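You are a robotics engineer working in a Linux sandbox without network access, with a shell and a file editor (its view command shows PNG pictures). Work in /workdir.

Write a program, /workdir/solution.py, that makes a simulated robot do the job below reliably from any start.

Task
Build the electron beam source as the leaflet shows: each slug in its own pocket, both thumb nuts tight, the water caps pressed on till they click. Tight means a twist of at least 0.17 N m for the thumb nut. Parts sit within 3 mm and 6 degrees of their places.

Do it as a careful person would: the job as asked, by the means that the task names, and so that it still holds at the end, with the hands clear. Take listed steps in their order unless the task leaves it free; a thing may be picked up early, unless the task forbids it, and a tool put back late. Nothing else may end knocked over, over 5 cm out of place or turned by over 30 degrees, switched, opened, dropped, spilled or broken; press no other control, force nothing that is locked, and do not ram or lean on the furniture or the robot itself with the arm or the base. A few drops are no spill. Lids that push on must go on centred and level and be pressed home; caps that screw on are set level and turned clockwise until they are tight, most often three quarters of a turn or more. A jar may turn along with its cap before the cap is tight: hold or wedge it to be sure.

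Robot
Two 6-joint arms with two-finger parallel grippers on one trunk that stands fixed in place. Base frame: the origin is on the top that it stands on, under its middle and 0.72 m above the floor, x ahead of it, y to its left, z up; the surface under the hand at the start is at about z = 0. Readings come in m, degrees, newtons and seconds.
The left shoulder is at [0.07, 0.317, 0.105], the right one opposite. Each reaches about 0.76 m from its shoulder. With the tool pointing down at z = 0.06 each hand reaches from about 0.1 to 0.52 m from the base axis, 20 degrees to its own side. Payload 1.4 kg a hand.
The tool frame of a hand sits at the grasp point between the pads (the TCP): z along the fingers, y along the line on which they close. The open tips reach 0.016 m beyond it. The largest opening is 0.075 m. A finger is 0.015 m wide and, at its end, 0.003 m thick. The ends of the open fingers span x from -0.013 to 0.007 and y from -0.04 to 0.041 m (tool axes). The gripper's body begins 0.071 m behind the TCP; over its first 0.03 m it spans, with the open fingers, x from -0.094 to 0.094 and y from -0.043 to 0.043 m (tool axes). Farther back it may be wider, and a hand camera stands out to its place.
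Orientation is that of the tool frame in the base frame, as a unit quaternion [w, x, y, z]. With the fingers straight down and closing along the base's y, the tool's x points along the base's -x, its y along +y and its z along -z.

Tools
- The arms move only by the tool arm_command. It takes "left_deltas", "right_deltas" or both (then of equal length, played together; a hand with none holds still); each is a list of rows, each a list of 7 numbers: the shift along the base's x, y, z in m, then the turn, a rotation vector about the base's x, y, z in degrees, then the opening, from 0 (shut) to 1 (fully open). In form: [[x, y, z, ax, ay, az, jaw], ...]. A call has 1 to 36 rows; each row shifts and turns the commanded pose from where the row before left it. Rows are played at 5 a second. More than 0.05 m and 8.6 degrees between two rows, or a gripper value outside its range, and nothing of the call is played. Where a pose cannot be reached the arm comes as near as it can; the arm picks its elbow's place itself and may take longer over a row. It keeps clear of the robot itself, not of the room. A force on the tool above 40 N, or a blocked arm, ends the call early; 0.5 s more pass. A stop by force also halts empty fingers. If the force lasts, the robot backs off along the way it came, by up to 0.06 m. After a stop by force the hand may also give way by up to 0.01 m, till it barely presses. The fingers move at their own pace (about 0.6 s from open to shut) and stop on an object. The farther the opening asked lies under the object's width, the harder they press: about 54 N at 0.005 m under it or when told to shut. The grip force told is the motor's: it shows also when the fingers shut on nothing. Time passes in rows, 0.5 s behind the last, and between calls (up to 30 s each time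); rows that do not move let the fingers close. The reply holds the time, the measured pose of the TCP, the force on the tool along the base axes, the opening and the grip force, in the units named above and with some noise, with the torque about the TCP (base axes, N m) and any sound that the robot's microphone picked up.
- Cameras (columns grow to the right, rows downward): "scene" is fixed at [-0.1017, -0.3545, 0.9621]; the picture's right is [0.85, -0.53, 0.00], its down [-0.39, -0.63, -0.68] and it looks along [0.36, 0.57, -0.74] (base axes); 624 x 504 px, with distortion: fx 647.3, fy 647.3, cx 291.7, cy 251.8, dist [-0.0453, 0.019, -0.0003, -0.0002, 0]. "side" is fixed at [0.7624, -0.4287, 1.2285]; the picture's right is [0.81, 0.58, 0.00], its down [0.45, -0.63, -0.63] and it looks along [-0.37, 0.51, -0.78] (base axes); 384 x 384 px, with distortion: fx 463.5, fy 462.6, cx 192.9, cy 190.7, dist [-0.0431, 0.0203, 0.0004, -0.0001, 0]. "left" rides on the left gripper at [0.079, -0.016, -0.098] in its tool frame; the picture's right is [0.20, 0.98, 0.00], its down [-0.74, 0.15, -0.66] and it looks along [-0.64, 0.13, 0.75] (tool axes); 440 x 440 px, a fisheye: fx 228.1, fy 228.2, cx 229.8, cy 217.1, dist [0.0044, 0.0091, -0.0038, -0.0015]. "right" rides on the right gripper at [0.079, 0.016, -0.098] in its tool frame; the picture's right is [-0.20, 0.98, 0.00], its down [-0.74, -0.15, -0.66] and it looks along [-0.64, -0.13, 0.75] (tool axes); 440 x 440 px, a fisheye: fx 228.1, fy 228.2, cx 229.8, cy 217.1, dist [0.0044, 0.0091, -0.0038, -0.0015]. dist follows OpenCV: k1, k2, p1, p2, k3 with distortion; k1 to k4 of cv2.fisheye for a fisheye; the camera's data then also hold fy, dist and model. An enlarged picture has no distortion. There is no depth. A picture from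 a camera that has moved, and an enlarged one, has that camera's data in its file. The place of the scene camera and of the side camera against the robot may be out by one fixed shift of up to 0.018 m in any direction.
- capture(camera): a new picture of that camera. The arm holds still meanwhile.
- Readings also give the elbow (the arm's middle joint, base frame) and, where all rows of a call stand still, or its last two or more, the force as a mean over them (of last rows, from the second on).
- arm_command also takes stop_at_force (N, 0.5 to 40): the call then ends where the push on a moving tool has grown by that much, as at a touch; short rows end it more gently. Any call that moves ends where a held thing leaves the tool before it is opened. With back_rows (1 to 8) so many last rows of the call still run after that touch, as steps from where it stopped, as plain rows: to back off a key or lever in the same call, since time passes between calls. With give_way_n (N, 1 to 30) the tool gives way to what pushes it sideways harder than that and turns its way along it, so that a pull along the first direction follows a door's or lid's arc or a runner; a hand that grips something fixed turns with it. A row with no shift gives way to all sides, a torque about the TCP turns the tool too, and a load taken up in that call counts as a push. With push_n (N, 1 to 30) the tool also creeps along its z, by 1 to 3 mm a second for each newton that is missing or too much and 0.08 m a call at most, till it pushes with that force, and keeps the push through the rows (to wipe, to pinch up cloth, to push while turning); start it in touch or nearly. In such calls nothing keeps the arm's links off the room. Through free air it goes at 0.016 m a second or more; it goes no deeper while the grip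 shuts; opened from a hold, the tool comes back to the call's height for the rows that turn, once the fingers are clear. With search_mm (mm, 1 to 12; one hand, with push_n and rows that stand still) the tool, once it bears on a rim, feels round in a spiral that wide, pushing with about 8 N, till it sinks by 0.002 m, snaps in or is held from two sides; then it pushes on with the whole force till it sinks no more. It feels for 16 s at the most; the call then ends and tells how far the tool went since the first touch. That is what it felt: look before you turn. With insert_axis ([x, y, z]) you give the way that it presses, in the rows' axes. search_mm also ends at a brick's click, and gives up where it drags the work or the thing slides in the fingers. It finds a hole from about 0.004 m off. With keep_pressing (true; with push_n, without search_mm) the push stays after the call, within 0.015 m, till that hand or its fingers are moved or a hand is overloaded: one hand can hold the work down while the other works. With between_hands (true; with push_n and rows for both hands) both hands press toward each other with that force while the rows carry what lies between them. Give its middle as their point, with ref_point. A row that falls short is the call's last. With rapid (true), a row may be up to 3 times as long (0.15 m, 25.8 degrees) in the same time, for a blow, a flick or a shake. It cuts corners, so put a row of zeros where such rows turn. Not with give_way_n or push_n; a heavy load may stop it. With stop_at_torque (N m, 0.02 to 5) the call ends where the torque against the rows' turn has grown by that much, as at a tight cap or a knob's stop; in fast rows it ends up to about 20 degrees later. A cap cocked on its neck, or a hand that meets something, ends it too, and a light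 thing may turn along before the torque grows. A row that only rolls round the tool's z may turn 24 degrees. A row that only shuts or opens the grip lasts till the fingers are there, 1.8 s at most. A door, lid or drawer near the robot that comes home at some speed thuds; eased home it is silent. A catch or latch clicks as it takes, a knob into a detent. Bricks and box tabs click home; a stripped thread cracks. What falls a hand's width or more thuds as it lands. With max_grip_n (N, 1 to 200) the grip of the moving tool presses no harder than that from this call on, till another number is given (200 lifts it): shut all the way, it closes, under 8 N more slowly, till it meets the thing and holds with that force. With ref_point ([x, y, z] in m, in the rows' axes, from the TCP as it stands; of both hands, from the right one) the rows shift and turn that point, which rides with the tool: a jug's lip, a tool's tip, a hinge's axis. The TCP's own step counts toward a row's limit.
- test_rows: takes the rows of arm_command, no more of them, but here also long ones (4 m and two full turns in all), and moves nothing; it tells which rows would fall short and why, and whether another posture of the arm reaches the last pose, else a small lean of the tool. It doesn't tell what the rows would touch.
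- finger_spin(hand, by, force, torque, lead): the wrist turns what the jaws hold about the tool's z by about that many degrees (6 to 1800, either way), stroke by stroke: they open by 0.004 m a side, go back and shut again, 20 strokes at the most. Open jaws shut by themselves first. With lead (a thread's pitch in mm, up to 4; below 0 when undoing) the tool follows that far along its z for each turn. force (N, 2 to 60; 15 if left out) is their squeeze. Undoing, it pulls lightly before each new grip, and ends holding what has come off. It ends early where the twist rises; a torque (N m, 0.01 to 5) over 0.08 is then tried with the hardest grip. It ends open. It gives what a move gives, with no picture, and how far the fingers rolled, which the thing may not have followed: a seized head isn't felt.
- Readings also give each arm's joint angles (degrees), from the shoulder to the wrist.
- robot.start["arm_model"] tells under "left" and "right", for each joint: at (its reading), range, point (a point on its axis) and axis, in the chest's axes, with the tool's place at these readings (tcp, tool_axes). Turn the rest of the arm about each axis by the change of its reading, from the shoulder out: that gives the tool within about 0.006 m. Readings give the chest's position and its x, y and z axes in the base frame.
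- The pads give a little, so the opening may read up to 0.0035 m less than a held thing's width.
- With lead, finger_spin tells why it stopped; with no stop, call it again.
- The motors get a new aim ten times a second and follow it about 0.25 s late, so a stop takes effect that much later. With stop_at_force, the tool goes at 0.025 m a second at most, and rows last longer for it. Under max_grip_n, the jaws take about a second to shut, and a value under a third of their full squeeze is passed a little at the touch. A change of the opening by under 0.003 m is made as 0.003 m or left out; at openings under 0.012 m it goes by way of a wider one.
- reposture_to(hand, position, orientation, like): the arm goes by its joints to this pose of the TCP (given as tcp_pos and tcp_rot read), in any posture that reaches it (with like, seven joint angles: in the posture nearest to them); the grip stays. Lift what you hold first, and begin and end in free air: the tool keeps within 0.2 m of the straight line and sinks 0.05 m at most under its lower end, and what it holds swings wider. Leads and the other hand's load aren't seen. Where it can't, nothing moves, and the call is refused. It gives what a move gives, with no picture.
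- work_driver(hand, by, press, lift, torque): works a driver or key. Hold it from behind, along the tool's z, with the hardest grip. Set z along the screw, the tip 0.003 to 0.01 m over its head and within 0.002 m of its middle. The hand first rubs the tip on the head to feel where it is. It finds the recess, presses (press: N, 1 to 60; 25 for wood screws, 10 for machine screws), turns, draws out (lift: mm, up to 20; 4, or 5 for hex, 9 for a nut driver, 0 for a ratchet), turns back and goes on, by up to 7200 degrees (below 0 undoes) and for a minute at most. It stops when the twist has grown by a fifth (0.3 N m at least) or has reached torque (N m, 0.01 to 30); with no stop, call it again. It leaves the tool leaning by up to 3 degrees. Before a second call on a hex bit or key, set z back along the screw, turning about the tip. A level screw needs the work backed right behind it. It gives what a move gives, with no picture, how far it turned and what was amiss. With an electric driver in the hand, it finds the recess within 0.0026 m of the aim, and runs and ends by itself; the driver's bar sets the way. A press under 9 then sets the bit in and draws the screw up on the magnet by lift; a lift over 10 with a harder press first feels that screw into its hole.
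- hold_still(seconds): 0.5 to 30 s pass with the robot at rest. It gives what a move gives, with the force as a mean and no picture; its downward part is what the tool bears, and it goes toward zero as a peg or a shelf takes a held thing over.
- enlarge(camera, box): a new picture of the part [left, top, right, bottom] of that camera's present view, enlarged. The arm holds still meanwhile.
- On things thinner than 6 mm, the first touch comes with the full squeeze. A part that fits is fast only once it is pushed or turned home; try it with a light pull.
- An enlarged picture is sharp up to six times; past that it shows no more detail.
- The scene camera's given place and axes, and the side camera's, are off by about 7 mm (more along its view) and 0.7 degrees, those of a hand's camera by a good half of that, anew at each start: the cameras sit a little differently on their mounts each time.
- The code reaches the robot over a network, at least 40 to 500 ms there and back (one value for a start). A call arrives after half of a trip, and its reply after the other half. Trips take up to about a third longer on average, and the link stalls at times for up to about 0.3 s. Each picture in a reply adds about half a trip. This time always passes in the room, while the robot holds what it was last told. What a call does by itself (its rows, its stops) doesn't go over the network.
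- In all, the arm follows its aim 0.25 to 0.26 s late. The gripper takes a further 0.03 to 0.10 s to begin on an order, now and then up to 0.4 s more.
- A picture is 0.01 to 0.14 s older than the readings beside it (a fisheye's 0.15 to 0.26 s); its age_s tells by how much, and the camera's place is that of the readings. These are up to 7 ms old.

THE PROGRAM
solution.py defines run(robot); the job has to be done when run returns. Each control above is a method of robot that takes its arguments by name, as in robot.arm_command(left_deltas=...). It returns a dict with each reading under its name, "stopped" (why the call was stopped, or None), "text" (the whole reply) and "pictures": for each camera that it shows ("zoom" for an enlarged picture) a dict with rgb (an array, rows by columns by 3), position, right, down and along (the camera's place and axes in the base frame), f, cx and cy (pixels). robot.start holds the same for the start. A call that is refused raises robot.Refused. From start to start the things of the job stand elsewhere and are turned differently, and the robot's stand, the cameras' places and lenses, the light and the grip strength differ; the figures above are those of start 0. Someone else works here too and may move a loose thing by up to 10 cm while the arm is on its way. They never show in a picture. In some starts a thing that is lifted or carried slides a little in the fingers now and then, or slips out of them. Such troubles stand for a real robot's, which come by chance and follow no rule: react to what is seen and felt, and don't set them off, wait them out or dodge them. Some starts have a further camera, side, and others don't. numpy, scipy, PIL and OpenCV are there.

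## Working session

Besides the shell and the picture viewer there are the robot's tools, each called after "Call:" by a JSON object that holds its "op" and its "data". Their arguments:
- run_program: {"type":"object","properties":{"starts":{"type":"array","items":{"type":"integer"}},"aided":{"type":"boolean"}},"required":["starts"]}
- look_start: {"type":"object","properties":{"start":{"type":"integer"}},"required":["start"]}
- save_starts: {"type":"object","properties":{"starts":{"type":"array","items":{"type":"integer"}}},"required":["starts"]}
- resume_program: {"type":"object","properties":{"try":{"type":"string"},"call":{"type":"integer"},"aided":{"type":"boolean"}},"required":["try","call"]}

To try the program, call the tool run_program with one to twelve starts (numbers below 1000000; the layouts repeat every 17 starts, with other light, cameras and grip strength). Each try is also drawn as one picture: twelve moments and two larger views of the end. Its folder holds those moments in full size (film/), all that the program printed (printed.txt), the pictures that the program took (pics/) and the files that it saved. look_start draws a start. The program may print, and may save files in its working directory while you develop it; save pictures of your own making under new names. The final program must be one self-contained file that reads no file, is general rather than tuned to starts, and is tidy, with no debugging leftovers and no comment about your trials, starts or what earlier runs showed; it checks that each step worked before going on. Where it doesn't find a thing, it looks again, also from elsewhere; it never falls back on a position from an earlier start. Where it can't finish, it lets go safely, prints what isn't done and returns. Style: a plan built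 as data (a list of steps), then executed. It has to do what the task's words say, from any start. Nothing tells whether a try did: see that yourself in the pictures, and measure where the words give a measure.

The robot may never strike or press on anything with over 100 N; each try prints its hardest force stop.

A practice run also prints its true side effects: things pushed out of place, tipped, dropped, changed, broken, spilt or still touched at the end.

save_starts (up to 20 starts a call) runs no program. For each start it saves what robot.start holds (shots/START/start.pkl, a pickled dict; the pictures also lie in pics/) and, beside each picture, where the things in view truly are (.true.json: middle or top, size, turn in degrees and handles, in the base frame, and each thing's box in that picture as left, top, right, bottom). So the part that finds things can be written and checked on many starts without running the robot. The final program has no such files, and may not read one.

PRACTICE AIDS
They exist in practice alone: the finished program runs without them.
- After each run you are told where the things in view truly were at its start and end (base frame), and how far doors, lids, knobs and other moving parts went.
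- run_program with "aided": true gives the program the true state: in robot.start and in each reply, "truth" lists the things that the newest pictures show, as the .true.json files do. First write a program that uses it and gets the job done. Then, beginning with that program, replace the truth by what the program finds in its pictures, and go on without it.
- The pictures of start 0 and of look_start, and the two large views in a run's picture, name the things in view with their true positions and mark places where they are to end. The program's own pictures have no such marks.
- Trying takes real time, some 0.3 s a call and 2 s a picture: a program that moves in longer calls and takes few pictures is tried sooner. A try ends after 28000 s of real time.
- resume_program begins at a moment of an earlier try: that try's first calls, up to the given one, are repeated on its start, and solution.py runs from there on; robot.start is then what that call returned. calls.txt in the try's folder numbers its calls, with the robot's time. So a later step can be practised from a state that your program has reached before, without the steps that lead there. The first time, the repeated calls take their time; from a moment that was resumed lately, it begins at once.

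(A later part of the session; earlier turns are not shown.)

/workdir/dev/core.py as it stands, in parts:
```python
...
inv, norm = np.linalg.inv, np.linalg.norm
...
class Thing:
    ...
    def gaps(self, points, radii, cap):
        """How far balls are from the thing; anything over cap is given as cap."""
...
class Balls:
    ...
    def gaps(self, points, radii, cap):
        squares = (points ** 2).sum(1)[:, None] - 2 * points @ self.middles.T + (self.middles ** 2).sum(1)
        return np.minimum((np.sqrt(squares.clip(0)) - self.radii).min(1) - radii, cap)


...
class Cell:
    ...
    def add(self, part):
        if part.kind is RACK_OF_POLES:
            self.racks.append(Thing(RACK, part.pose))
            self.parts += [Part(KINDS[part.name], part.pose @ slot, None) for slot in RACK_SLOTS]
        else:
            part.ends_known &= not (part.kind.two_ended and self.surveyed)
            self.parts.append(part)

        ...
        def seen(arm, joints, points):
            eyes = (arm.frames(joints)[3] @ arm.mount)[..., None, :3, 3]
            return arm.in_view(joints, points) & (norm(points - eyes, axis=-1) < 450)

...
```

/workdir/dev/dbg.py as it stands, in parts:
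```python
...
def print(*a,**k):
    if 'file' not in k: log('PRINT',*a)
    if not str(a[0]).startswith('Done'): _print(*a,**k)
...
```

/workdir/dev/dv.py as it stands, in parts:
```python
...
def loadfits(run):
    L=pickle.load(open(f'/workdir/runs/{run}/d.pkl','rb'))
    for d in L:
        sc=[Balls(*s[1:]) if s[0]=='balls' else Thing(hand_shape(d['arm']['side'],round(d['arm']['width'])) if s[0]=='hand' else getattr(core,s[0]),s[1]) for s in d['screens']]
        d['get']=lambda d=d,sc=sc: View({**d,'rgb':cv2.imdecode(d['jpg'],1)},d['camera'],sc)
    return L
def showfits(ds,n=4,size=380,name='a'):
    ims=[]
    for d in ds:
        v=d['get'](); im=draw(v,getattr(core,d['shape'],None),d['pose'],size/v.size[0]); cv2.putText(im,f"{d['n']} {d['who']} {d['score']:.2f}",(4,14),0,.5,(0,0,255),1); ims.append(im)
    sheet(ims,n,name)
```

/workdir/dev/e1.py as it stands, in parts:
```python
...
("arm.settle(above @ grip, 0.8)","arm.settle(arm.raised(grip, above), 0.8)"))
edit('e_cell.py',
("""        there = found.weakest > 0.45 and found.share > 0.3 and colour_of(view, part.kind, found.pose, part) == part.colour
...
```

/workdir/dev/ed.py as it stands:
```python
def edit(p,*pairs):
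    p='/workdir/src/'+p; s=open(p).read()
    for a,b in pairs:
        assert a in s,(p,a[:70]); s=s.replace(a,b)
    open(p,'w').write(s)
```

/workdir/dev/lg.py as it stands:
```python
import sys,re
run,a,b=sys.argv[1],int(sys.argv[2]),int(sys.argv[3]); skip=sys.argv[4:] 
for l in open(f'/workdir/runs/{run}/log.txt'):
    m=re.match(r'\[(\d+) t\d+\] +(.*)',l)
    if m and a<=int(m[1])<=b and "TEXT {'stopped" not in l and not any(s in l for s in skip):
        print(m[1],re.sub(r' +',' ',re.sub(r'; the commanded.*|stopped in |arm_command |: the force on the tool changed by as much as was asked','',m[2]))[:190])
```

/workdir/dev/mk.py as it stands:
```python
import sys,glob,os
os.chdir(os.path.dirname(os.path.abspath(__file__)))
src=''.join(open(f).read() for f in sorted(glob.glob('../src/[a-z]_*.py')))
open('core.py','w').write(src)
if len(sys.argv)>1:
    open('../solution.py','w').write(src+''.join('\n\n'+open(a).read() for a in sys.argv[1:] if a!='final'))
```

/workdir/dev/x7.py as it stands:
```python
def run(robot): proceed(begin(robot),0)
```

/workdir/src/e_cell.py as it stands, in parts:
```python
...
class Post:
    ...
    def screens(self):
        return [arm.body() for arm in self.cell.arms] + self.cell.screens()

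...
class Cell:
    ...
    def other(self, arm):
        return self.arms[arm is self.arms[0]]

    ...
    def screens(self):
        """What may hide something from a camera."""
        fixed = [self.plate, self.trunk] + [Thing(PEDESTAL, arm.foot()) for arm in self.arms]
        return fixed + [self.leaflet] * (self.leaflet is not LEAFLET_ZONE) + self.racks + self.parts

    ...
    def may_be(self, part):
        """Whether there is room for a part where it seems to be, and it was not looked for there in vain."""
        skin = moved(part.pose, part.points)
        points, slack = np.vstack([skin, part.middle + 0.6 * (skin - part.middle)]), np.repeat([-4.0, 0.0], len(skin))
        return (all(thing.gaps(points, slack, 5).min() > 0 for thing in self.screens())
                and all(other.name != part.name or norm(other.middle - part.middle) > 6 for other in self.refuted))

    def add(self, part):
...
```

```bash
cd /workdir/dev; grep -l leant ../runs/043*/log.txt; grep -E "CAP|cap" ../runs/043_start142/log.txt | sed -E 's/ +/ /g' | cut -c1-150 | head -30; echo; python lg.py 043_start147 0 1100 | grep -B8 -A3 "yellow slug has been" | cut -c1-160
```

```text
[36 t91] fit detect CAP 0.92 w0.91 sh1.00 e77 [ 0.3 0.1 -0. -2.5 -3.9 4.2] at [ 72.6 362. -0. ]
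[36 t91] fit detect CAP 0.58 w0.44 sh1.00 e26 [ -1.7 0.2 -0.1 -2.5 -3.4 -12.4] at [ 70.7 362.1 22.1]
[66 t140] fit detect CAP 0.97 w0.94 sh1.00 e86 [-0.1 0.1 -0. 0. 0.4 0.1] at [ -48.2 -431.7 8.8]
[66 t140] fit detect CAP 0.62 w0.50 sh1.00 e38 [ 0.6 -0. -0. -0.1 -0.6 -0. ] at [ -69.5 -429.9 8.8]
[821 t1432] LEG blue cap left cost 18 hold 10 from [ 72.6 362. 0. ] to [100. 35. 39.8] j [ 7. 11. 114. 43. -1. -6.] [-41. 39. 64. 65. -1. -3.]
[823 t1440] fit confirm CAP 0.31 w0.29 sh1.00 e-36 [-6.8 6.7 -0.2 0.3 0.4 -4.6] at [ 65.9 368.7 -0.2]
[823 t1440] fit confirm CAP 0.29 w0.27 sh1.00 e-39 [-6. 6.9 -0.6 0.4 -0.1 -0.9] at [ 66.7 368.9 -0.6]
[826 t1447] fit confirm CAP 0.32 w0.28 sh1.00 e-33 [-4.5 2.8 0.7 0.4 -0.1 -2.1] at [ 68.1 364.8 0.7]
[826 t1447] fit confirm CAP 0.38 w0.33 sh1.00 e-22 [-4.8 4.7 4.7 0.5 -1.7 -5.6] at [ 67.9 366.7 4.7]
[826 t1447] PRINT Trouble: the blue cap is not where it was
[833 t1452] fit detect CAP 0.50 w0.35 sh1.00 e1 [ 0.1 0.2 -0. -1.3 -2. -0.5] at [ 69.1 374. 8.8]
[833 t1452] fit detect CAP 0.45 w0.36 sh1.00 e-10 [-3. 2.9 -0. -1.3 -2. -0.7] at [ 84.6 364.5 8.8]
[835 t1452] fit detect CAP 0.50 w0.32 sh1.00 e1 [ 0.4 0.3 0. -0.8 -1.2 -2. ] at [ 69.4 373.9 8.8]
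[835 t1452] fit detect CAP 0.42 w0.36 sh1.00 e-14 [-3.5 2.5 -0. -0.2 -0.3 -2.3] at [ 84.2 364. 8.8]
[840 t1461] fit detect CAP 0.54 w0.31 sh1.00 e13 [ -7.2 -10.6 -0.3 -1.5 -2.2 1. ] at [ 62.2 362.9 8.5]
[840 t1461] fit detect CAP 0.51 w0.39 sh1.00 e4 [-3.1 3.7 -0. -1.7 -2.5 1.2] at [ 84.6 364.6 8.8]
[852 t1468] fit detect CAP 0.49 w0.36 sh1.00 e-3 [-0.4 1.4 -0. -1.1 -1.8 -2.7] at [ 68.9 374.2 8.8]
[852 t1468] fit detect CAP 0.38 w0.34 sh1.00 e-21 [-4.5 4.7 -0. -0.2 -0.4 5.9] at [ 83.8 365.9 8.8]
[976 t1843] fit confirm CAP 0.95 w0.93 sh1.00 e83 [ 0.1 -3.5 -0.2 0. 0.2 0. ] at [ -48.1 -435.2 8.6]
[976 t1843] PRINT Trouble: no blue cap is found
[983 t1848] fit detect CAP 0.89 w0.87 sh1.00 e72 [ 0.3 0. -0. -2.8 -3.7 10.7] at [ 72.7 362. -0. ]
[983 t1848] fit detect CAP 0.45 w0.39 sh1.00 e-17 [-2. -0.4 -0. 0.1 0.4 -3.2] at [ 70.4 361.6 22.1]
[986 t1860] fit tell_ends CAP 0.31 w0.26 sh1.00 e-34 [-4.3 2.8 0.8 -0.3 -1.5 -8. ] at [ 68.4 364.8 0.8]
[986 t1860] fit tell_ends CAP 0.27 w0.24 sh1.00 e-71 [-2.7 8.1 -1.9 -0.6 0.7 3.2] at [ 70. 370.1 20.3]
[987 t1860] fit confirm CAP 0.30 w0.29 sh1.00 e-36 [-4.3 4.7 -1.3 -0.1 -0.1 0.2] at [ 68.4 366.7 -1.3]
[987 t1860] fit confirm CAP 0.30 w0.28 sh1.00 e-37 [-4.2 4.2 -2.7 -0.3 0. 5.3] at [ 68.5 366.1 -2.7]
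[990 t1866] fit confirm CAP 0.38 w0.30 sh1.00 e-23 [-4.4 0.2 0.7 2. -0.9 -8.3] at [ 68.2 362.2 0.7]
[990 t1866] fit confirm CAP 0.37 w0.26 sh1.00 e-24 [-4.7 0.4 1.7 2.6 -0.7 -3.9] at [ 68. 362.4 1.7]
[990 t1866] PRINT Trouble: the blue cap is not where it was
[1001 t1875] fit detect CAP 0.48 w0.33 sh1.00 e-7 [ 0.3 1. 0. -1.2 -1.8 -2.2] at [ 69.3 373.9 8.8]

229 fit confirm SLUG 0.09 w0.06 sh1.00 e-141 [ 4.4 2. -0.5 -0.1 -0.5 -3.1] at [-284.4 372.2 -0.5]
229 fit confirm SLUG 0.09 w0.07 sh1.00 e-139 [ 4.4 2.2 -0.4 0.2 -0.6 -2.7] at [-284.4 372.4 -0.4]
234 fit confirm SLUG 0.18 w0.13 sh1.00 e-110 [17.1 -7.2 0. -0.1 0.5 -0.2] at [-271.7 363. 0. ]
234 fit confirm SLUG 0.90 w0.88 sh1.00 e137 [ 18.5 -15.8 9.5 1.9 1.1 -1.4] at [-270.2 354.4 9.5]
234 PRINT Trouble: the yellow slug does not show well from over it
234 STATE recover 234
236 LEG yellow slug left cost 117 hold 45 from [-272.6 349.6 0.6] to [-10. 185. 0.] j [-140. 19. 132. 76. -7. 12.] [-12. 18. 128. 54. -40. 70.]
241 fit confirm SLUG 0.95 w0.93 sh1.00 e153 [ 0.3 -11.4 0.8 -1.2 0. 7.6] at [-272.3 338.2 1.3]
241 PRINT Trouble: the yellow slug has been moved
241 STATE recover 241
243 TEXT {} left hand out of reach, approached as far as the arm can: row 3 (row 3: joint 4 at its end (1 is at the shoulder); short by 0.005 m and 0.0 degrees)
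244 LEG yellow slug left cost 106 hold 38 from [-272. 339.6 0.6] to [ 5. 185. 0.] j [-134. 11. 135. 74. -6. 15.] [-12. 6. 136. 42. -36. 91.]
```

```bash
cd /workdir/dev; grep -E "CAP|cap" ../runs/043_start142/log.txt | sed -E 's/ +/ /g' | cut -c1-150 | sed -n '31,52p'; cat > t50.py <<'E'
from dv import *
L=loadfits('043_start142'); S=[];seen=set()
for d in L:
    if d['shape']=='CAP' and d['n'] not in seen and (d['n'] in (36,823,826,983,986,990) or d['n']>1010) : S.append(d); seen.add(d['n'])
showfits(S[:12])
for d in S[:12]: print(d['n'],d['camera'][:3,3])
E
python t50.py
```

```text
[1001 t1875] fit detect CAP 0.41 w0.40 sh1.00 e-16 [-3.8 3.9 -0. -0.8 -1.3 0.5] at [ 84. 365.1 8.8]
[1004 t1882] fit detect CAP 0.92 w0.91 sh1.00 e78 [-0.2 0.2 -0.1 0.3 -0.2 0.7] at [ 74.5 375.8 8.7]
[1004 t1882] fit detect CAP 0.62 w0.54 sh1.00 e38 [ 0.1 0.3 -0. 0.7 -0.4 2. ] at [ 62.9 357.3 8.8]
[1007 t1887] fit tell_ends CAP 0.89 w0.88 sh1.00 e71 [ 1.3 -3.5 -0.6 0.1 -0. -0.2] at [ 75.9 372.2 8.2]
[1007 t1887] fit tell_ends CAP 0.64 w0.56 sh1.00 e45 [ 1.3 -2.8 -0.3 -0.3 0.2 -0.7] at [ 64.1 354.2 8.5]
[1008 t1887] fit confirm CAP 0.89 w0.89 sh1.00 e72 [-0.2 -0. -0.4 0. 0.1 -0.2] at [ 75.6 372.2 8.4]
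[1008 t1887] LEG blue cap left cost 33 hold 58 from [ 76. 372.3 8.8] to [100. 35. 39.8] j [ -2. 0. 130. 30. 27. 56.] [-18. 36. 100. 37. -58. 97.]
[1010 t1893] fit confirm CAP 0.93 w0.92 sh1.00 e79 [-0.2 1.1 -0.5 -0.4 0.3 0.6] at [ 75.8 373.4 8.3]
[1012 t1895] fit confirm CAP 0.92 w0.91 sh1.00 e76 [-1. 1. -0.2 -0. 0. 0.1] at [ 75.3 374.7 8.6]
[1023 t1911] TAKE blue cap 16.4 53.6
[1026 t1917] fit inspect_load CAP 0.96 w0.95 sh0.41 e34 [-0.6 0.1 -0.1 0.6 -0.4 -0.1] at [99.6 34.4 74.6]
[1029 t1920] fit inspect_load CAP 0.96 w0.94 sh0.40 e33 [-0. -0.1 -0.3 0.2 -0.2 -0.1] at [100.5 34.6 62.4]
[1034 t1928] LOWER blue cap 2.1 0.0
[1050 t1951] PRINT Trouble: the blue cap does not click
[1053 t1955] LEG blue cap left cost 21 hold 10 from [100. 35. 39.8] to [100. 35. 39.8] j [-41. 39. 64. 65. -1. -3.] [-41. 39. 64. 65. -1. -3.]
[1055 t1962] fit confirm CAP 0.95 w0.90 sh0.91 e74 [-0.3 -0.9 0.1 -0.2 -0.4 -2. ] at [99.7 34.1 39.9]
[1057 t1965] fit confirm CAP 0.94 w0.89 sh0.85 e68 [ 0.7 -0.8 0.1 0.1 0.1 -2. ] at [99.9 33.6 39.8]
[1063 t1974] TAKE blue cap 16.4 52.8
[1066 t1976] fit inspect_load CAP 0.98 w0.98 sh0.57 e50 [ 0.4 0.5 0.5 -1.1 -0.4 0.3] at [97.4 35.3 71.1]
[1071 t1981] fit inspect_load CAP 0.98 w0.97 sh0.57 e50 [ 0.1 -0.1 -0.3 0.1 0.3 0.1] at [101.2 35.5 61.3]
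[1075 t1988] LOWER blue cap 0.9 1.4
[1084 t1998] fit locate CAP 0.88 w0.76 sh1.00 e70 [ 0.2 -0.6 -0.1 -0.6 -1. -0.1] at [100.2 34.4 39.7]
36 [-525.09 -403.39 1006.71]
823 [-17.68 343.94 165.22]
826 [ 50.9  423.29 165.16]
983 [-525.09 -403.39 1006.71]
986 [ 49.   422.08 164.55]
990 [ -8.69 384.33 169.55]
1012 [ 20.34 252.58  84.61]
1026 [128.21  81.46 207.15]
1029 [131.93  83.29 194.1 ]
1055 [ 24.63  88.35 203.96]
1057 [ 23.46  90.51 164.57]
1066 [ 24.51  86.92 180.63]
```

View /workdir/pics/a.png

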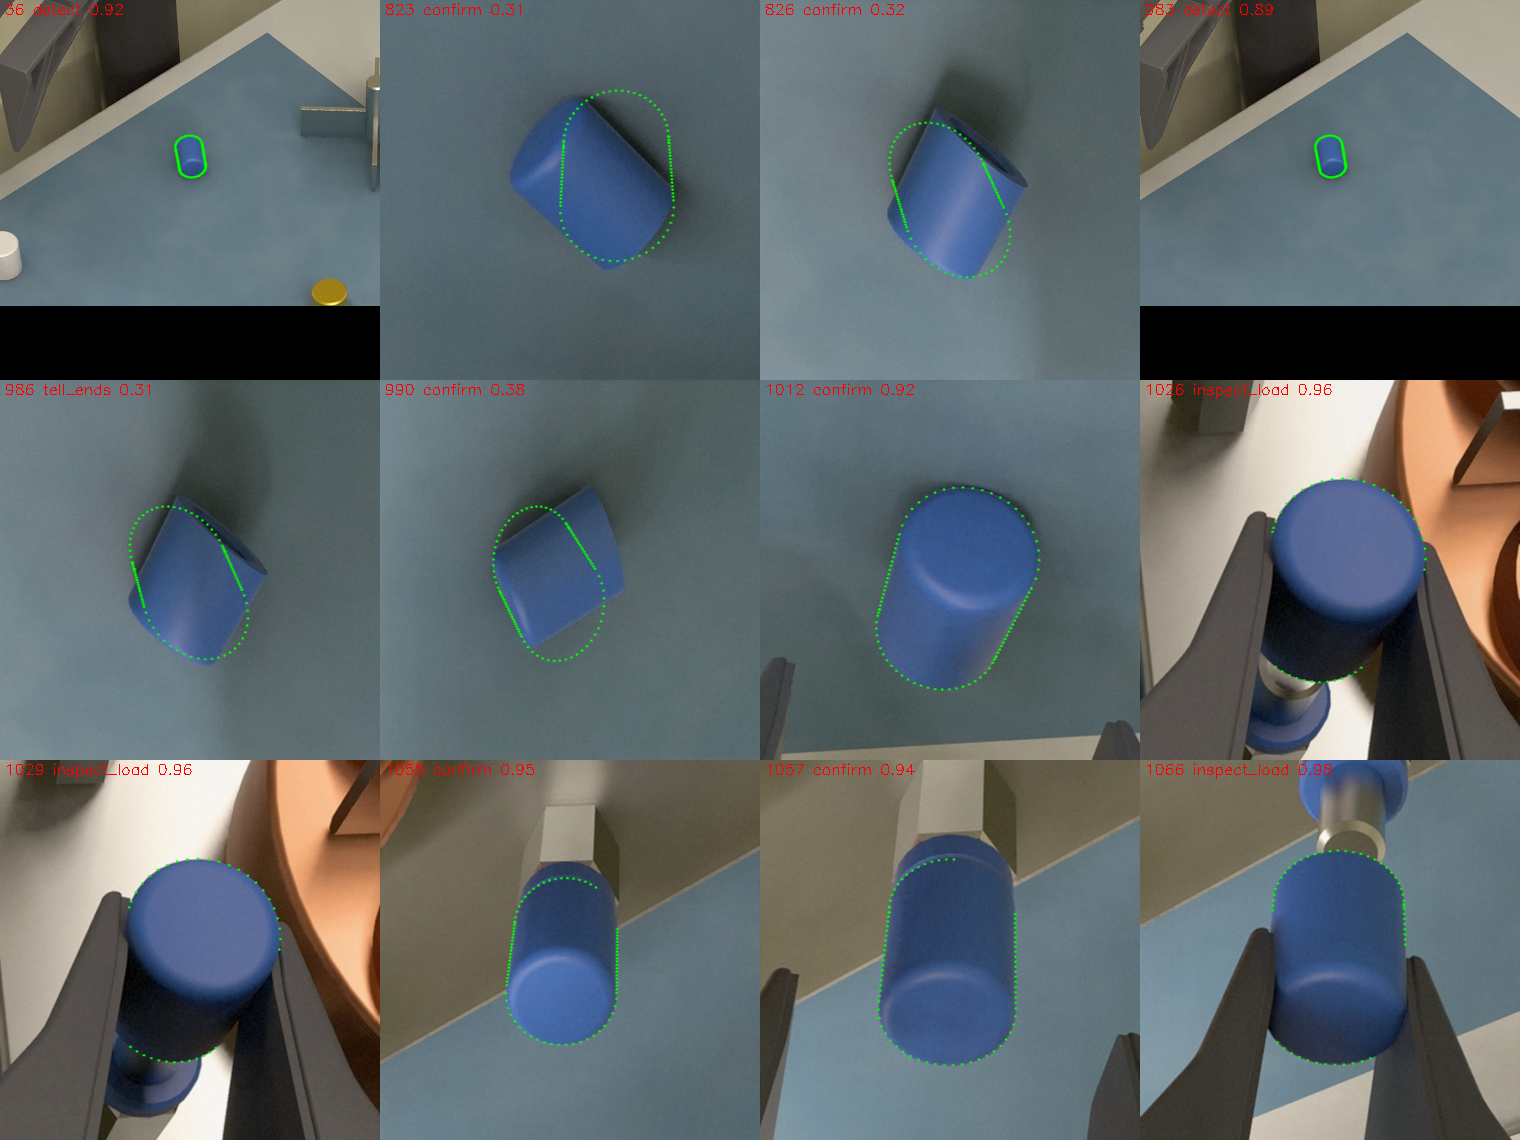

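```bash
cd /workdir/dev; python - <<'E'
from ed import edit
edit('e_cell.py',
('''        """Whether there is room for a part where it seems to be, and it was not looked for there in vain."""
''','''        """Whether there is room for a part where it seems to be, and that pose has not been refuted."""
'''),
('''        return (all(thing.gaps(points, slack, 5).min() > 0 for thing in self.screens())
                and all(other.name != part.name or norm(other.middle - part.middle) > 6 for other in self.refuted))
''','''        alike = [other for other in self.refuted if other.name == part.name and abs(other.pose[:3, 2] @ part.pose[:3, 2]) > 0.95]
        return (all(thing.gaps(points, slack, 5).min() > 0 for thing in self.screens())
                and all(norm(other.middle - part.middle) > 6 for other in alike))
'''))
E
python mk.py dbg.py x7.py
```

```text
(no output)
```

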